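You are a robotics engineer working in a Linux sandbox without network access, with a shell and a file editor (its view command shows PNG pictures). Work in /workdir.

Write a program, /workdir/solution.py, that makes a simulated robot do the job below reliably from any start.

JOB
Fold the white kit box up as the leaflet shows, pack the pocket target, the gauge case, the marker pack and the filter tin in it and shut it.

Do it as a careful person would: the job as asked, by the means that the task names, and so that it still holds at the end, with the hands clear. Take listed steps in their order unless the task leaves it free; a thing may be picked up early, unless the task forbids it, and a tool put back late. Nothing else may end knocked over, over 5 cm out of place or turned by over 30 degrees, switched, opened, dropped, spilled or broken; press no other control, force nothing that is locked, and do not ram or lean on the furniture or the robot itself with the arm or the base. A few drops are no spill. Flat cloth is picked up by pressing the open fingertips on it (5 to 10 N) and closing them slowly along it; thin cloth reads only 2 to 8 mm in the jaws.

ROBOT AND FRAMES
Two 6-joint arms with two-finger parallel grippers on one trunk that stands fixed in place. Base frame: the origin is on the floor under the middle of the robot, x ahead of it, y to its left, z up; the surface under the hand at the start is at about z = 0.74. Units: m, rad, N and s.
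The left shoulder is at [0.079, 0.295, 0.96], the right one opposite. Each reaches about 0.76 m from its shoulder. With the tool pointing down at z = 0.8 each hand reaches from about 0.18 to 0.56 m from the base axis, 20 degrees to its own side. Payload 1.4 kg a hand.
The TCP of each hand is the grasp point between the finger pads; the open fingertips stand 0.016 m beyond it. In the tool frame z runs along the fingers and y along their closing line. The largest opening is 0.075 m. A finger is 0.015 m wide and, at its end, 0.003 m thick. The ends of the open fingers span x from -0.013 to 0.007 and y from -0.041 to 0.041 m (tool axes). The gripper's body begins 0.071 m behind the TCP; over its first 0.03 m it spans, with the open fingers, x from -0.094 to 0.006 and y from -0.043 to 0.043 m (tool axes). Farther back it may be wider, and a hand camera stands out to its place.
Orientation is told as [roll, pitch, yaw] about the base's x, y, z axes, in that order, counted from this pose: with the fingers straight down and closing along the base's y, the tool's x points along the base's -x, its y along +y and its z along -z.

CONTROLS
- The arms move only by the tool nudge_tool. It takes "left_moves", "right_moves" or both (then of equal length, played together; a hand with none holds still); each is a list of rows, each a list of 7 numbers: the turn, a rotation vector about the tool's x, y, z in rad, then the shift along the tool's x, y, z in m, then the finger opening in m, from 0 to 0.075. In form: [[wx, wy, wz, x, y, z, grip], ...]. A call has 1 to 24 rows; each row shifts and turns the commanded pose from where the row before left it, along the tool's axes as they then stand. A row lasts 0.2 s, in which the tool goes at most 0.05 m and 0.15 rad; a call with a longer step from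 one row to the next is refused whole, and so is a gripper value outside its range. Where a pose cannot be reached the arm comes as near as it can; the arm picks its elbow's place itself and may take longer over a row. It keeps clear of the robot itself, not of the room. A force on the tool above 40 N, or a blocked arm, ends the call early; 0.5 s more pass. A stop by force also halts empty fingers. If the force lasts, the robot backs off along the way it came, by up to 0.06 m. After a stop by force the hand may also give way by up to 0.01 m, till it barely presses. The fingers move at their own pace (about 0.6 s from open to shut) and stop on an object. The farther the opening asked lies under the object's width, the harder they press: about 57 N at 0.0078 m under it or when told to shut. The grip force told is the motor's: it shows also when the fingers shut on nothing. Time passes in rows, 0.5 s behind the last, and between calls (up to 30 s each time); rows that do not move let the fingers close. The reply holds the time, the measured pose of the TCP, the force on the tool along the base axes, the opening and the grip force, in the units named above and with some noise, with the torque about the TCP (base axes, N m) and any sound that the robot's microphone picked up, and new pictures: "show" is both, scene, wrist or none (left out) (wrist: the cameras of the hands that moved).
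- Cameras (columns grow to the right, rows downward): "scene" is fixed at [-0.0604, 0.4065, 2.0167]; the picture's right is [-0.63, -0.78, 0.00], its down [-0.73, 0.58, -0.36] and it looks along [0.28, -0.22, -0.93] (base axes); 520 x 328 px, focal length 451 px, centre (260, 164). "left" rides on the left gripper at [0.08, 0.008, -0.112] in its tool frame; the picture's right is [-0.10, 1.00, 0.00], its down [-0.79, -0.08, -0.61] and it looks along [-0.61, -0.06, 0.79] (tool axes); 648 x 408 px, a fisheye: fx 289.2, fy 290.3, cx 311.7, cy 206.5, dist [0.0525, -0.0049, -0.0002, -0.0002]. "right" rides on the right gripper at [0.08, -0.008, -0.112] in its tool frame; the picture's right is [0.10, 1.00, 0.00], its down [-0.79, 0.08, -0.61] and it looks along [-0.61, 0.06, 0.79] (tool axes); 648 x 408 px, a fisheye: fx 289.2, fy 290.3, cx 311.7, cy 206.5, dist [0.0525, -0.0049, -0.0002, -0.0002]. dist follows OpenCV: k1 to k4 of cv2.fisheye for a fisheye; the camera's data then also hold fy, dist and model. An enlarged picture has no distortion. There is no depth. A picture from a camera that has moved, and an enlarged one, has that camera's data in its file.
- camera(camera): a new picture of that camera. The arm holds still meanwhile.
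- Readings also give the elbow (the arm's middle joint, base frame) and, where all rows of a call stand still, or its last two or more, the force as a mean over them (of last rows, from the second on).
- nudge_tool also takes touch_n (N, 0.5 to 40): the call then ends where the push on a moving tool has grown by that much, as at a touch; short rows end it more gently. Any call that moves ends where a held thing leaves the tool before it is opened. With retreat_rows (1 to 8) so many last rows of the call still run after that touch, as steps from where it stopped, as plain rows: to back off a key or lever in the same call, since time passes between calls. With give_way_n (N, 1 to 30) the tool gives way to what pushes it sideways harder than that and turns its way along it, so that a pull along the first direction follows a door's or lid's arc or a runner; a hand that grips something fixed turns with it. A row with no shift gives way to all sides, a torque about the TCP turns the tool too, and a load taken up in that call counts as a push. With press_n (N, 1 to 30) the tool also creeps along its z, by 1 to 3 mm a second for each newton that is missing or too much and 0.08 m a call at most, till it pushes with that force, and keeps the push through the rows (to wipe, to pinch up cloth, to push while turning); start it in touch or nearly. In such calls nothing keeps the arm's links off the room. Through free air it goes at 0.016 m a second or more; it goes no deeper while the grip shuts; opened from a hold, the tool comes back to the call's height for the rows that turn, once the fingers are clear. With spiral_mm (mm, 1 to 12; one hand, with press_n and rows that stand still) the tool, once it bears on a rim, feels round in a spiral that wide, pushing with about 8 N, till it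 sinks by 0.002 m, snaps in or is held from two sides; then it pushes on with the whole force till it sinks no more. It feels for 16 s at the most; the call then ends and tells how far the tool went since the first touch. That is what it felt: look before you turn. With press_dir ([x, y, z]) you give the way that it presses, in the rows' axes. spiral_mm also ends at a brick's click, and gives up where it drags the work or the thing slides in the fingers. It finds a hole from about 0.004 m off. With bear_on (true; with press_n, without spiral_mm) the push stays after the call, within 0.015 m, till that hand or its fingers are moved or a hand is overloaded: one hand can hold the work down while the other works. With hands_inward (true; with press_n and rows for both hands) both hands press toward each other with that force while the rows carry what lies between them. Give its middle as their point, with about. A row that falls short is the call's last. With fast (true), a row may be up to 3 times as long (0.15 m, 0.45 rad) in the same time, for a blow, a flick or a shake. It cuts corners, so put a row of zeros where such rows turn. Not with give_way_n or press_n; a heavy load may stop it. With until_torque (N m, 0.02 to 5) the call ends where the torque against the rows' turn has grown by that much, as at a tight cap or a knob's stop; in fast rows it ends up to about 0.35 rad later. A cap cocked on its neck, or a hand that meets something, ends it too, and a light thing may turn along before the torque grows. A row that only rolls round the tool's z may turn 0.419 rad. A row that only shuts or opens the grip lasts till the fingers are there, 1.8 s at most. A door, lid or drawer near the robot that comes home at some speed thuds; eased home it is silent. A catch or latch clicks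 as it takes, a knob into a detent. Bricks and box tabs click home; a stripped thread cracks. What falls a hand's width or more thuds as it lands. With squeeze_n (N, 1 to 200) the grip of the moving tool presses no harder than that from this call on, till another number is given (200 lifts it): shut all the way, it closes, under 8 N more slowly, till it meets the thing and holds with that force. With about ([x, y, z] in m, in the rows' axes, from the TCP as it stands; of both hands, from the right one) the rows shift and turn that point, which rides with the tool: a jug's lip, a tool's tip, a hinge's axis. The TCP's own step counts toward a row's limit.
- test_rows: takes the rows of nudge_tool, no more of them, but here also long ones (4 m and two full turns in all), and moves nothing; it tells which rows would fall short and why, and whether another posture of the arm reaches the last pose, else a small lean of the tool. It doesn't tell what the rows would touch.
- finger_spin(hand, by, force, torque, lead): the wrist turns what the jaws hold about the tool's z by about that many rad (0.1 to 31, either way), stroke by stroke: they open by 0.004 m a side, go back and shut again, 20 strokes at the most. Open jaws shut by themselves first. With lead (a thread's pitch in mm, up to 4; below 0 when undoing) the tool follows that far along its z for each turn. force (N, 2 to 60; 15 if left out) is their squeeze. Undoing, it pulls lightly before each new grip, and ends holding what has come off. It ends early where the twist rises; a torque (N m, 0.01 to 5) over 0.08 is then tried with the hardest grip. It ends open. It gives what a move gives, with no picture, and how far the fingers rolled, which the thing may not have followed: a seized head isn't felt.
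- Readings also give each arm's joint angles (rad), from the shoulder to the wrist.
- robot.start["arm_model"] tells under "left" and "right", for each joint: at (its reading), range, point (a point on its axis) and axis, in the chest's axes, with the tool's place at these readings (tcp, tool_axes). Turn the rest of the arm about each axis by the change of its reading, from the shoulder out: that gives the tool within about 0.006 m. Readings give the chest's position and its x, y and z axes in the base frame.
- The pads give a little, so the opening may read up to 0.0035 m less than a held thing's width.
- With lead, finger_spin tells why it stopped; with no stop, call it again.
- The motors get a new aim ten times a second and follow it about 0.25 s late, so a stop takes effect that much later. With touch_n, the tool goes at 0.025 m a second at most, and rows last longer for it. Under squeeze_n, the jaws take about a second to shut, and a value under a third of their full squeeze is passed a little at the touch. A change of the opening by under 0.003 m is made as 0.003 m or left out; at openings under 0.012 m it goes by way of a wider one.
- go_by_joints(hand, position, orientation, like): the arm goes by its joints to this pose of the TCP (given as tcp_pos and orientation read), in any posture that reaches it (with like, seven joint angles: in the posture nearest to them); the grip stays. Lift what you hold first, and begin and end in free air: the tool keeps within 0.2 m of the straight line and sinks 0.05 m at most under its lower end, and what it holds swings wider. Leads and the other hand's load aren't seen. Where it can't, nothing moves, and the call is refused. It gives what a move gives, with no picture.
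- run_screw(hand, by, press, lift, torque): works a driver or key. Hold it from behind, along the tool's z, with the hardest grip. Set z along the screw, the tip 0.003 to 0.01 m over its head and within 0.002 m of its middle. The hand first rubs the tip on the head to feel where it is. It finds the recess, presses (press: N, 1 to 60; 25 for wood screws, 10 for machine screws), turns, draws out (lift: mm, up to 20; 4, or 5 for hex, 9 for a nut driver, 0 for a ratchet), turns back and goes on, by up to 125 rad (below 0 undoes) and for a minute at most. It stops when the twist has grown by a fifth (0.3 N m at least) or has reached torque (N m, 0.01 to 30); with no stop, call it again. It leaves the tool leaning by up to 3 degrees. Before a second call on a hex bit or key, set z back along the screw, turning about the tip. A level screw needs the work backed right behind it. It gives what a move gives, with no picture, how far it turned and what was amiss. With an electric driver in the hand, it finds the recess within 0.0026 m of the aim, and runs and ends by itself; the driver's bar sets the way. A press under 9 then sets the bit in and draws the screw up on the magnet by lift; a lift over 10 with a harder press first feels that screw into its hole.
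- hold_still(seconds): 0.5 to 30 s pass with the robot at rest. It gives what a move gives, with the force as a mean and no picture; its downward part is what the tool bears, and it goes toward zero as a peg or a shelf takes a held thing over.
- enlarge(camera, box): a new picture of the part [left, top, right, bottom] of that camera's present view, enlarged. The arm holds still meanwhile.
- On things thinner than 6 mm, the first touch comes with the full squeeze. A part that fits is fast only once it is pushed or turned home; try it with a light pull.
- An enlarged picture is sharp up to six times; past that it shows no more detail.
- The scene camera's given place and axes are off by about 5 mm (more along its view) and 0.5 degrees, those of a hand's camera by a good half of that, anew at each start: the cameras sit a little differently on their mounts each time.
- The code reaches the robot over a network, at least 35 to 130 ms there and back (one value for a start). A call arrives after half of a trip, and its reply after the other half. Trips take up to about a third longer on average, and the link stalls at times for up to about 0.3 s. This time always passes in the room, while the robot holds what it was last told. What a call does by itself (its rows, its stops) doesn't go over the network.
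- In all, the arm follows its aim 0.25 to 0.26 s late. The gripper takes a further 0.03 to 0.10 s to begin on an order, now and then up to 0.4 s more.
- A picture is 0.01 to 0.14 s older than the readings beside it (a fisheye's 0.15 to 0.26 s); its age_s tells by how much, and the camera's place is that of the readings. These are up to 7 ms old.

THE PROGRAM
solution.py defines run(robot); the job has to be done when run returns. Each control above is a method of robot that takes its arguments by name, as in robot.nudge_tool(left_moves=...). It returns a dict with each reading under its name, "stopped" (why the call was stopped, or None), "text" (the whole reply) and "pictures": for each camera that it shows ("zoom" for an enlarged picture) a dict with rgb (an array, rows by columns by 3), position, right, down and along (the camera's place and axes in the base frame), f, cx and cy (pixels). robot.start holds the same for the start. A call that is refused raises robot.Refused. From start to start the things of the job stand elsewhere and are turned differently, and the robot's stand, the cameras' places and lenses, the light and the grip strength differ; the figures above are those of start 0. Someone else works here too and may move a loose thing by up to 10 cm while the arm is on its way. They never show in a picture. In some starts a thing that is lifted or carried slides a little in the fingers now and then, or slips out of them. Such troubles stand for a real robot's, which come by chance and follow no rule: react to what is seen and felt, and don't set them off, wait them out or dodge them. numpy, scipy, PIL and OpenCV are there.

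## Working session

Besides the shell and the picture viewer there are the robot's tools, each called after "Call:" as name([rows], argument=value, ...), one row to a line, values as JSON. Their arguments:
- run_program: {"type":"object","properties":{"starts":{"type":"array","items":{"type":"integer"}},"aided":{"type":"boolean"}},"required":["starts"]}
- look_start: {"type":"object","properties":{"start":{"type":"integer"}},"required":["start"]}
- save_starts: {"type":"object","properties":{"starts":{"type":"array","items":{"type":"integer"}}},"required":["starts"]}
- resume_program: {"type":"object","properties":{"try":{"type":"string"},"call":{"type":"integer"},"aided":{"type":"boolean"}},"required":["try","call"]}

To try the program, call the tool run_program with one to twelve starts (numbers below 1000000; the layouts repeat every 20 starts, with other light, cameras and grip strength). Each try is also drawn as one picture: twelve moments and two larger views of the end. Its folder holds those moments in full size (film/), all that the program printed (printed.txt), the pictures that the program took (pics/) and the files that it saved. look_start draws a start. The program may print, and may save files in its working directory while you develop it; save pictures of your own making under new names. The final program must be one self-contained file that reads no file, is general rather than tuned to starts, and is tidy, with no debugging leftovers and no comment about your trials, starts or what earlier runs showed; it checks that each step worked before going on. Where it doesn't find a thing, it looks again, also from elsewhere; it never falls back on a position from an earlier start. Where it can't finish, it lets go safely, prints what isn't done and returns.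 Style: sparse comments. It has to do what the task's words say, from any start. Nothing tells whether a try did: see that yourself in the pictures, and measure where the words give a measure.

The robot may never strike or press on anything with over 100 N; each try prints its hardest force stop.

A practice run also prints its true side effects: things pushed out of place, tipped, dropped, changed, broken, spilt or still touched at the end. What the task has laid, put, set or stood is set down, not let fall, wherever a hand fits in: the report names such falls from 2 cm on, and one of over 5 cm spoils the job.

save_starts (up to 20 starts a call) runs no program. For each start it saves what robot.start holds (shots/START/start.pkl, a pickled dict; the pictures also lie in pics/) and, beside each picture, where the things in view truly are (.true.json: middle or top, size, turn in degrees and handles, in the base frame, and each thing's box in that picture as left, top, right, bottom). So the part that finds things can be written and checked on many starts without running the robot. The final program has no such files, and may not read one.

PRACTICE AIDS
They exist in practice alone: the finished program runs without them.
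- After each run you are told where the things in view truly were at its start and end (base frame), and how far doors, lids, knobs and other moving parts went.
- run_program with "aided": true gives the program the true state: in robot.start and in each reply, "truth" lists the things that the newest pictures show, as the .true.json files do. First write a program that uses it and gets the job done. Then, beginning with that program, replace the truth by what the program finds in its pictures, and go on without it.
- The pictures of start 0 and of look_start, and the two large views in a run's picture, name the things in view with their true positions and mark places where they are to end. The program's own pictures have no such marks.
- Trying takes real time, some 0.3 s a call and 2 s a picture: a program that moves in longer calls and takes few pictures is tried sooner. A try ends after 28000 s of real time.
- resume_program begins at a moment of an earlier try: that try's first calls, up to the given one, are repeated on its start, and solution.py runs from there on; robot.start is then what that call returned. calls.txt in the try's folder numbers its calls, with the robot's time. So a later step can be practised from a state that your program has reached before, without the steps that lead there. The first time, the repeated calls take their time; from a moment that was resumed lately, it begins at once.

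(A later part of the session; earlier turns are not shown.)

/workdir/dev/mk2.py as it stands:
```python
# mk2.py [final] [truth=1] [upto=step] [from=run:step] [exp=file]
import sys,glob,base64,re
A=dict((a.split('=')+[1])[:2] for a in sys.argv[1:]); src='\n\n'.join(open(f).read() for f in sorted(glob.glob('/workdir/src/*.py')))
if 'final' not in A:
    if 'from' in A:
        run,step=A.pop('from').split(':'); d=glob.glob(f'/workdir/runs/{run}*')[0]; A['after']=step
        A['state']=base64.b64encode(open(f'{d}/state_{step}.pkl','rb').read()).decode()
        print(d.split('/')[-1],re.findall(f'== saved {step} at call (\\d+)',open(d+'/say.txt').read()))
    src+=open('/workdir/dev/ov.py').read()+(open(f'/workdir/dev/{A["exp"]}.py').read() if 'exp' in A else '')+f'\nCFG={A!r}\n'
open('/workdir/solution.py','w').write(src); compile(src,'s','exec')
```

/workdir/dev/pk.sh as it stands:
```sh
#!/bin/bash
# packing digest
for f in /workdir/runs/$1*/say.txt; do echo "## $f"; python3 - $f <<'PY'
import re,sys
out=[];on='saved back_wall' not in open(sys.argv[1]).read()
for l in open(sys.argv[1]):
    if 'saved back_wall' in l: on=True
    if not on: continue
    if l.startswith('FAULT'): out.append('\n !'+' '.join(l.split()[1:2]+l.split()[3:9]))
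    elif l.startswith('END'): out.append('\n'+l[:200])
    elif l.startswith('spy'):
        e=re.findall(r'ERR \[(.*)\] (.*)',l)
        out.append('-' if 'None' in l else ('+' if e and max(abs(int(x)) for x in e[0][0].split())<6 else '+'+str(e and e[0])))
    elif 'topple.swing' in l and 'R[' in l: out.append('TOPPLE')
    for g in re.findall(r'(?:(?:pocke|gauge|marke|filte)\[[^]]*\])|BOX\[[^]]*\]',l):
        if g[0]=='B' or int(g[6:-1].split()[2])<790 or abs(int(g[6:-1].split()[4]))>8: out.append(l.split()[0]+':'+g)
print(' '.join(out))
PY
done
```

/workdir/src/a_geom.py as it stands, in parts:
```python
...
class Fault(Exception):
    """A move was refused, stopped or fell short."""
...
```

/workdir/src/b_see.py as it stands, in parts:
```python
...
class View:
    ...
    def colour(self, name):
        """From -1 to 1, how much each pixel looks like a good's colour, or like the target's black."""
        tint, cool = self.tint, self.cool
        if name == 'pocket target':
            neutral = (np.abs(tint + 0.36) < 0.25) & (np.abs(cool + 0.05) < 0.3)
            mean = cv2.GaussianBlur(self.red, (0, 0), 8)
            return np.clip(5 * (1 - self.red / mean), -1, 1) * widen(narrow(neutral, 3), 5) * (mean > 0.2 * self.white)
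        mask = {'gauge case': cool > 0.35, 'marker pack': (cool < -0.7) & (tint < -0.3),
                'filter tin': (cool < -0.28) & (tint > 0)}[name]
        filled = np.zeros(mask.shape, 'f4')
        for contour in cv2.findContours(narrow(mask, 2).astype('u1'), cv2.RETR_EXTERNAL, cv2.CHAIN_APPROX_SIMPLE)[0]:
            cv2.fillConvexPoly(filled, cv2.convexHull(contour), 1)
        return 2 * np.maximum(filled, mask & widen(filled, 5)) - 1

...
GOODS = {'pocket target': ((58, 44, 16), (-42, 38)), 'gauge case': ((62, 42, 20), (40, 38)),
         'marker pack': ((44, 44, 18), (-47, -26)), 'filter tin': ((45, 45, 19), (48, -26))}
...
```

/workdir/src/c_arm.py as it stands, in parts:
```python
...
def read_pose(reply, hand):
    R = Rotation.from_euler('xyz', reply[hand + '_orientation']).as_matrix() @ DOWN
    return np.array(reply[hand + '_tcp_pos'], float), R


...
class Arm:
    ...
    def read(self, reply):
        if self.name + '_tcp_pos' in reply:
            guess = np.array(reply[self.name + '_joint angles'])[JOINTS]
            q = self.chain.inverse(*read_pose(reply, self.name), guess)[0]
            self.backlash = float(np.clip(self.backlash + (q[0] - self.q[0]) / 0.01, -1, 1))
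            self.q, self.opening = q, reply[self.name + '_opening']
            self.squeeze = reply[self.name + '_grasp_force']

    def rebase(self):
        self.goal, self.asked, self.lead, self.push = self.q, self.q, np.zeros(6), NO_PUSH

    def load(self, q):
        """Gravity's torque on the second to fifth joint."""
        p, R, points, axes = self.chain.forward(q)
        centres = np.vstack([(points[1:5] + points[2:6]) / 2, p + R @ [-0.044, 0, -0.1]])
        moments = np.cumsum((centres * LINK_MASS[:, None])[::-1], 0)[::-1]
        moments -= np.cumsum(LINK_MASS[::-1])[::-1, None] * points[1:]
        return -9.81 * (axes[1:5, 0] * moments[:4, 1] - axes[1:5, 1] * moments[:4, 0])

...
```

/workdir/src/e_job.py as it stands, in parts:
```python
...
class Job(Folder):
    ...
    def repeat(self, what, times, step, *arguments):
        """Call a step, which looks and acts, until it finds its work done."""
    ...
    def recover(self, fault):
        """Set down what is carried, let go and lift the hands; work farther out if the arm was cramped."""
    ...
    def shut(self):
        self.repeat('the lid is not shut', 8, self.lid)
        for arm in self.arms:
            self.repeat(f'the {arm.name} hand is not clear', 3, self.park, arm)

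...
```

```bash
cd /workdir/dev && grep -E "^  (48[7-9]|49[01]|50[3-9]|51[0-1]|52[0-5]|53[5-7]|55[0-5]) " ../runs/111_start124/say.txt | grep -v "swing   $" | sed -E 's/ w\[[^]]*\]//; s/ +/ /g' | cut -c1-200; grep -E "^ *(8[3-5]|68|69) " ../runs/111_start124/calls.txt | cut -c1-200 | head -3
```

```text
 487 put.reach_for R[106 -242 35] e[-2 1 -2] F[0 -0 -0] o60.1/0 
 488 pack.put R[107 -242 6] e[-2 -1 -2] F[0 0 1] o60.1/0 
 489 put.set_grip R[107 -242 6] e[-2 -1 -3] F[0 0 1] o43.6/23 
 490 pack.put R[-44 -41 63] e[3 1 -0] F[-0 -0 -1] o59.7/0 marke[346 38 752 89 180] 
 491 put.set_grip R[-44 -41 61] e[3 1 -2] F[-0 -0 -1] o0.0/0 
 503 put.reach_for R[-44 -26 34] e[-0 -3 -3] F[0 -0 2] o59.7/0 
 504 pack.put R[-40 -23 6] e[-1 -0 -2] F[0 -0 1] o59.7/0 
 505 put.set_grip R[-41 -25 4] e[-2 -1 -4] F[0 -0 2] o43.6/21 
 506 pack.put R[-45 -28 44] e[1 -1 0] F[0 0 0] o28.1/0 marke[349 33 752 91 180] !! stopped in row 3 (right hand): the held thing left the tool; the commanded pose is now the measured one
 507 release.rise L[-102 454 271] e[0 -0 0] F[0 0 -0] o50.2/0 
 509 park.swing L[-102 456 260] e[-0 -0 -0] F[-0 -0 1] o50.2/0 
 510 release.set_grip R[-45 -28 44] e[1 -1 -0] F[-0 0 -1] o20.1/0 
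 511 release.rise R[-44 -29 122] e[1 -1 0] F[-0 0 -3] o20.1/0 
 520 pack.put R[-40 -29 7] e[0 -2 -2] F[-0 0 -1] o60.1/0 
 521 put.set_grip R[-42 -29 4] e[-1 -2 -4] F[0 -0 2] o43.6/21 
 522 pack.put R[-46 -28 44] e[1 -2 -2] F[-0 -0 2] o43.6/22 marke[344 32 791 89 180] 
 523 pack.put R[-48 -29 4] e[-1 -3 -4] F[0 0 2] o43.6/22 marke[343 31 752 89 180] 
 524 put.set_grip R[-49 -31 4] e[-2 -5 -4] F[0 0 1] o55.4/0 
 525 pack.put R[-45 -28 82] e[2 -2 -2] F[-0 0 0] o55.4/0 
 535 put.set_grip R[106 -317 5] e[-2 2 -3] F[-0 -0 2] o44.2/22 
 536 pack.put R[49 -44 62] e[1 -2 -1] F[0 0 -1] o60.1/0 filte[441 24 752 89 180] 
 537 put.set_grip R[50 -42 62] e[2 -1 -1] F[-0 0 -0] o0.0/29 
 550 pack.put R[52 -36 11] e[3 2 3] F[0 -0 -1] o60.7/0 
 551 put.set_grip R[50 -38 7] e[1 1 -1] F[0 -0 -0] o43.9/24 
 552 pack.put R[50 -28 46] e[2 -2 -0] F[0 0 -0] o43.9/23 filte[442 32 791 88 180] 
 553 pack.put R[48 -30 7] e[-0 -4 -1] F[0 0 0] o43.9/23 filte[440 31 753 88 179] 
 554 put.set_grip R[48 -30 8] e[0 -4 -1] F[0 0 1] o55.8/0 
 555 pack.put R[50 -30 84] e[2 -4 0] F[-0 0 1] o55.8/0 
68 171.2 s nudge_tool
69 173.3 s go_by_joints
83 210.8 s nudge_tool
```

```bash
cd /workdir/dev && cat > x2.py <<'EOF'
def main(s):
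    GOODS.update({'pocket target': ((58, 44, 16), (-41, -28)), 'gauge case': ((62, 42, 20), (-38, 37)), 'marker pack': ((44, 44, 18), (44, 37))})
    for a in s.arms:
        a.read(s.reply); a.command=read_pose(s.reply,a.name); a.rebase(); a.adrift=True; a.grip=a.opening
    s.right.grip=0; s.recover(Fault('x'))
    for name in list(GOODS)[1:]: s.repeat(name,10,s.put,name)
    s.shut()
EOF
python3 mk2.py strict=14 from=109_start124:back_wall exp=x2
```

```text
109_start124 ['422']
```

Call:
resume_program(try="109_start124", call=442, aided=true)

```text
start 124: the program ran to its end; ended at 1317 s after 89 calls; force stops 0; side effects: kit gauges was dropped, not set down; gauge case was let fall 5 cm into its place; picture: runs/112_start124/film.png
truly, at the start (base frame, m): white kit box middle [0.483, 0.223, 0.741], turned 173.0 degrees; pocket target middle [0.393, -0.184, 0.752], turned -90.0 degrees; white kit box inside top [0.483, 0.221, 0.743], turned 173.0 degrees; gauge case middle [0.393, -0.26, 0.754], turned -90.0 degrees; marker pack middle [0.497, -0.184, 0.753], turned -90.0 degrees; filter tin middle [0.497, -0.26, 0.753], turned -90.0 degrees; white kit box right back ear middle [0.355, 0.128, 0.741], turned to 0.0 degrees (shut 90.0, open 0.0); white kit box right lid wing middle [0.351, 0.018, 0.741], turned to 0.0 degrees (shut 90.0, open 0.0); kit goods tray middle [0.445, -0.222, 0.746], turned -90.0 degrees; white kit box lid flap middle [0.443, -0.092, 0.741], turned to 0.0 degrees (shut 90.0, open 0.0); white kit box back wall middle [0.469, 0.113, 0.741], turned to -0.0 degrees (shut 90.0, open 0.0); white kit box right side middle [0.368, 0.237, 0.741], turned to 0.0 degrees (shut 90.0, open 0.0); white kit box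 lid middle [0.456, 0.008, 0.741], turned to 0.0 degrees (shut 90.0, open 0.0); white kit box left lid wing middle [0.56, -0.008, 0.741], turned to 0.0 degrees (shut 90.0, open 0.0); white kit box right front ear middle [0.382, 0.349, 0.741], turned to -0.0 degrees (shut 90.0, open 0.0); white kit box left back ear middle [0.584, 0.099, 0.741], turned to 0.0 degrees (shut 90.0, open 0.0)
truly, at the end (base frame, m): white kit box middle [0.389, 0.059, 0.741], turned -1.0 degrees; kit goods tray middle [0.445, -0.222, 0.746], turned -90.0 degrees; white kit box wall top middle [0.388, -0.025, 0.79], turned to 87.9 degrees (shut 90.0, open 0.0); white kit box front wall middle [0.388, -0.028, 0.766], turned to 89.4 degrees (shut 90.0, open 0.0); white kit box inner wall middle [0.388, -0.021, 0.766], turned to 91.2 degrees (shut 90.0, open 0.0); white kit box lid flap middle [0.388, -0.016, 0.763], turned to 85.0 degrees (shut 90.0, open 0.0); white kit box left side middle [0.297, 0.06, 0.766], turned to 89.6 degrees (shut 90.0, open 0.0); white kit box left lid wing middle [0.303, 0.065, 0.768], turned to 93.4 degrees (shut 90.0, open 0.0); white kit box lid middle [0.389, 0.066, 0.786], turned to 94.7 degrees (shut 90.0, open 0.0); white kit box right lid wing middle [0.475, 0.062, 0.768], turned to 93.7 degrees (shut 90.0, open 0.0); white kit box right side middle [0.48, 0.058, 0.766], turned to 90.1 degrees (shut 90.0, open 0.0)
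truly, parts that move: white kit box right back ear turns from 90 (shut) to 0 (open) degrees: 0 at the start, 0 to 89.9 on the way, 89.4 at the end; white kit box right lid wing turns from 90 (shut) to 0 (open) degrees: 0 at the start, 0 to 94.3 on the way, 93.7 at the end; white kit box lid flap turns from 90 (shut) to 0 (open) degrees: 0 at the start, 0 to 114.6 on the way, 85 at the end; white kit box back wall turns from 90 (shut) to 0 (open) degrees: -0 at the start, -0 to 90.5 on the way, 87.5 at the end; white kit box right side turns from 90 (shut) to 0 (open) degrees: 0 at the start, 0 to 90.1 on the way, 90.1 at the end; white kit box lid turns from 90 (shut) to 0 (open) degrees: 0 at the start, -0.2 to 94.8 on the way, 94.7 at the end; white kit box left lid wing turns from 90 (shut) to 0 (open) degrees: 0 at the start, 0 to 94.2 on the way, 93.4 at the end; white kit box right front ear turns from 90 (shut) to 0 (open) degrees: -0 at the start, -0 to -0 on the way, -0 at the end
```

```bash
cd /workdir/dev && ./pk.sh 112 | cut -c1-700
```

```text
## /workdir/runs/112_start124/say.txt

 !422 [] 423:pocke[350 29 751 -91 0] 426:gauge[353 91 753 -91 0] + + + 437:gauge[353 89 753 -92 0] 438:gauge[350 90 783 -90 2] 439:gauge[350 91 753 -90 1] + + + + 451:marke[435 92 788 -91 0] 452:marke[435 93 752 -91 0] + - + +('-6 0 -1', '0') + 465:filte[440 30 789 -91 1] 466:filte[440 30 753 -91 0] + 
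END ok bearR=89 wingR=94 flap=85 back=88 sideR=90 lid=95 wingL=93 fearR=90 bearL=90 front=89 top=88 inner=91 sideL=90 fearL=90
```

```bash
cd /workdir/dev && python3 mk2.py strict=14 from=109_start124:back_wall drop=1 seed=2 ys=-130,-90 upto=pack
```

```text
109_start124 ['422']
```

Call:
resume_program(try="109_start124", call=422, aided=true)

```text
start 124: the program ran to its end; ended at 1699 s after 228 calls; force stops 0; side effects: none; picture: runs/113_start124/film.png
truly, at the start (base frame, m): white kit box middle [0.483, 0.223, 0.741], turned 173.0 degrees; pocket target middle [0.393, -0.184, 0.752], turned -90.0 degrees; white kit box inside top [0.483, 0.221, 0.743], turned 173.0 degrees; gauge case middle [0.393, -0.26, 0.754], turned -90.0 degrees; marker pack middle [0.497, -0.184, 0.753], turned -90.0 degrees; filter tin middle [0.497, -0.26, 0.753], turned -90.0 degrees; white kit box right back ear middle [0.355, 0.128, 0.741], turned to 0.0 degrees (shut 90.0, open 0.0); white kit box right lid wing middle [0.351, 0.018, 0.741], turned to 0.0 degrees (shut 90.0, open 0.0); kit goods tray middle [0.445, -0.222, 0.746], turned -90.0 degrees; white kit box lid flap middle [0.443, -0.092, 0.741], turned to 0.0 degrees (shut 90.0, open 0.0); white kit box back wall middle [0.469, 0.113, 0.741], turned to -0.0 degrees (shut 90.0, open 0.0); white kit box right side middle [0.368, 0.237, 0.741], turned to 0.0 degrees (shut 90.0, open 0.0); white kit box lid middle [0.456, 0.008, 0.741], turned to 0.0 degrees (shut 90.0, open 0.0); white kit box left lid wing middle [0.56, -0.008, 0.741], turned to 0.0 degrees (shut 90.0, open 0.0); white kit box right front ear middle [0.382, 0.349, 0.741], turned to -0.0 degrees (shut 90.0, open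 0.0); white kit box left back ear middle [0.584, 0.099, 0.741], turned to 0.0 degrees (shut 90.0, open 0.0)
truly, at the end (base frame, m): white kit box middle [0.394, 0.074, 0.741], turned 2.0 degrees; pocket target middle [0.355, 0.103, 0.751], turned 91.0 degrees; white kit box inside top [0.394, 0.076, 0.743], turned 2.0 degrees; gauge case middle [0.438, 0.112, 0.753], turned -87.0 degrees; marker pack middle [0.351, 0.038, 0.752], turned -86.0 degrees; filter tin middle [0.447, 0.049, 0.752], turned -87.0 degrees; white kit box wall top middle [0.397, -0.009, 0.79], turned to 77.5 degrees (shut 90.0, open 0.0); white kit box inner wall middle [0.396, -0.006, 0.767], turned to 101.5 degrees (shut 90.0, open 0.0); white kit box front wall middle [0.397, -0.013, 0.766], turned to 89.6 degrees (shut 90.0, open 0.0); white kit box left side middle [0.302, 0.071, 0.766], turned to 89.2 degrees (shut 90.0, open 0.0); white kit box right side middle [0.486, 0.077, 0.766], turned to 90.1 degrees (shut 90.0, open 0.0); white kit box lid flap middle [0.387, 0.332, 0.886], turned to 49.4 degrees (shut 90.0, open 0.0); white kit box left back ear middle [0.327, 0.155, 0.766], turned to 89.8 degrees (shut 90.0, open 0.0); white kit box right back ear middle [0.456, 0.159, 0.765], turned to 89.8 degrees (shut 90.0, open 0.0); white kit box back wall middle [0.391, 0.18, 0.756], turned to 37.1 degrees (shut 90.0, open 0.0); white kit box left lid wing middle [0.303, 0.254, 0.835], turned to 94.2 degrees (shut 90.0, open 0.0)
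truly, parts that move: white kit box right back ear turns from 90 (shut) to 0 (open) degrees: 0 at the start, 0 to 89.9 on the way, 89.8 at the end; white kit box right lid wing turns from 90 (shut) to 0 (open) degrees: 0 at the start, 0 to 94.3 on the way, 94.2 at the end; white kit box lid flap turns from 90 (shut) to 0 (open) degrees: 0 at the start, 0 to 49.4 on the way, 49.4 at the end; white kit box back wall turns from 90 (shut) to 0 (open) degrees: -0 at the start, -0 to 40.4 on the way, 37.1 at the end; white kit box right side turns from 90 (shut) to 0 (open) degrees: 0 at the start, 0 to 90.1 on the way, 90.1 at the end; white kit box lid turns from 90 (shut) to 0 (open) degrees: 0 at the start, -1.2 to 0 on the way, -1.2 at the end; white kit box left lid wing turns from 90 (shut) to 0 (open) degrees: 0 at the start, 0 to 94.2 on the way, 94.2 at the end; white kit box right front ear turns from 90 (shut) to 0 (open) degrees: -0 at the start, -0 to -0 on the way, -0 at the end
```

```bash
cd /workdir/dev && ./pk.sh 113 | cut -c1-700
```

```text
## /workdir/runs/113_start124/say.txt
+ + + 432:pocke[348 -44 762 -92 90] 
 !433 DROP -103 ['put', 'line'] - - - - - - - - TOPPLE TOPPLE 467:pocke[347 -69 748 85 180] 
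 !467 the pocket target was not lying + + - + + - + + - + + - + + + 513:pocke[347 -73 748 86 180] 514:pocke[351 96 784 89 180] 515:pocke[351 96 751 89 180] + + + + 526:gauge[393 -262 754 -90 0] 527:BOX[389 68 1] 527:pocke[351 100 751 90 180] 527:gauge[429 -50 750 -90 0] 
 !528 DROP -104 ['put', 'line'] + +('-7 1 3', '0') +('-10 -0 3', '-3') 
 !542 the gauge case is not in + + +('-6 1 3', '-2') 
 !556 the gauge case is not in 558:BOX[391 69 1] 560:BOX[394 73 2] 560:pocke[355 102 751 91 180] + +('-7 -1 3', '-2') +('-8 1 3', '-5') 
 !570 the gauge case is not in + +('-6 -0 3', '1') +('-7 -0 3', '1') 584:gauge[430 -52 750 -90 0] 585:gauge[430 107 770 -88 3] 586:gauge[438 113 753 -88 0] + + + + 598:marke[352 -52 749 -88 0] 
 !599 DROP -125 ['put', 'line'] + + + 613:marke[352 -57 749 -91 0] 614:marke[351 37 787 -86 1] 615:marke[351 38 752 -86 1] + - + + + 628:filte[447 -55 749 -89 0] 
 !629 DROP -121 ['put', 'line'] + + + 644:filte[446 48 784 -87 0] 645:filte[447 49 752 -87 0] + 
END ok bearR=90 wingR=94 flap=49 back=37 sideR=90 lid=-1 wingL=94 fearR=90 bearL=90 front=90 top=78 inner=102 sideL=89 fearL=90
```

```bash
cd /workdir/dev && grep -E "^(  |spy )(53[6-9]|54[0-2]|55[2-6]|58[1-5]) " ../runs/113_start124/say.txt | grep -v "swing   $" | sed -E 's/ +/ /g' | cut -c1-170; cd /workdir && python3 - <<'EOF'
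import pickle,cv2,numpy as np
L=pickle.load(open('/workdir/runs/113_start124/log.pkl','rb'))
V={e['n']:e for e in L if e['tag']=='view'}
im=lambda e:cv2.imdecode(e['pic']['rgb'],1)[:,:,::-1][:300,100:548]
ks=[k for k in V if 472<k<478][-1:]+[k for k in V if 537<k<541]
print(ks)
cv2.imwrite('/tmp/a.png',np.hstack([im(V[k]) for k in ks]))
EOF
```

```text
 536 view.swing R[-30 -57 225] e[-1 3 -2] F[0 0 -1] w[-0 1 0] o74.6/0 
spy 536 gauge ('[436 -45 743]', 0) ERR [-1 3 3] 0
 538 reach_for.swing R[35 -120 87] e[-1 -1 -2] F[-1 -0 1] w[0 0 -0] o56.8/0 
 539 put.reach_for R[37 -119 75] e[0 -0 1] F[0 0 -1] w[-0 -0 0] o56.8/0 
spy 539 gauge ('[430 -47 743]', 0) ERR [-7 1 3] 0
 540 put.reach_for R[32 -124 40] e[2 -3 4] F[0 1 -1] w[-0 -0 -1] o56.8/0 top=87 inner=92 
spy 540 gauge ('[427 -48 743]', 177) ERR [-10 -0 3] -3
 541 pack.put R[34 -130 24] e[6 -9 16] F[2 2 -6] w[-2 -1 -1] o56.1/0 top=85 inner=94 
 542 put.set_grip R[40 -122 24] e[12 -1 15] F[1 1 -6] w[0 -3 -1] o0.0/46 
 552 reach_for.swing R[35 -117 88] e[-2 1 -0] F[1 0 -1] w[-0 0 -0] o54.8/0 
 553 put.reach_for R[36 -116 75] e[-0 1 2] F[1 0 -2] w[-0 0 -0] o54.8/0 
spy 553 gauge ('[435 -46 743]', 0) ERR [-2 1 3] 1
 554 put.reach_for R[34 -117 52] e[-0 2 16] F[5 1 -8] w[0 -0 -0] o57.4/0 
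spy 554 gauge ('[431 -46 743]', 177) ERR [-6 1 3] -2
 555 pack.put R[35 -119 51] e[5 -1 42] F[10 4 -19] w[-1 -2 0] o57.1/0 
 556 put.set_grip R[42 -93 51] e[11 26 43] F[10 1 -18] w[4 -4 2] o0.0/46 top=83 inner=96 
 581 put.reach_for R[29 -121 73] e[-1 1 -0] F[-1 -0 1] w[0 -0 0] o57.8/0 
spy 581 gauge ('[432 -46 743]', 0) ERR [-6 -0 3] 1
 582 put.reach_for R[23 -124 35] e[-2 -1 -2] F[0 0 0] w[-0 0 -0] o57.8/0 
spy 582 gauge ('[431 -46 743]', 0) ERR [-7 -0 3] 1
 583 pack.put R[27 -128 23] e[3 -5 14] F[3 2 -7] w[-1 -1 -1] o57.1/0 top=81 inner=98 
 584 put.set_grip R[28 -124 15] e[5 -1 6] F[1 1 -3] w[-0 -1 -1] o41.6/23 gauge[430 -52 750 -90 0] 
 585 pack.put R[36 32 36] e[-4 -6 -10] F[0 0 2] w[-1 2 -0] o41.6/23 gauge[430 107 770 -88 3] 
[475, 539, 540]
```

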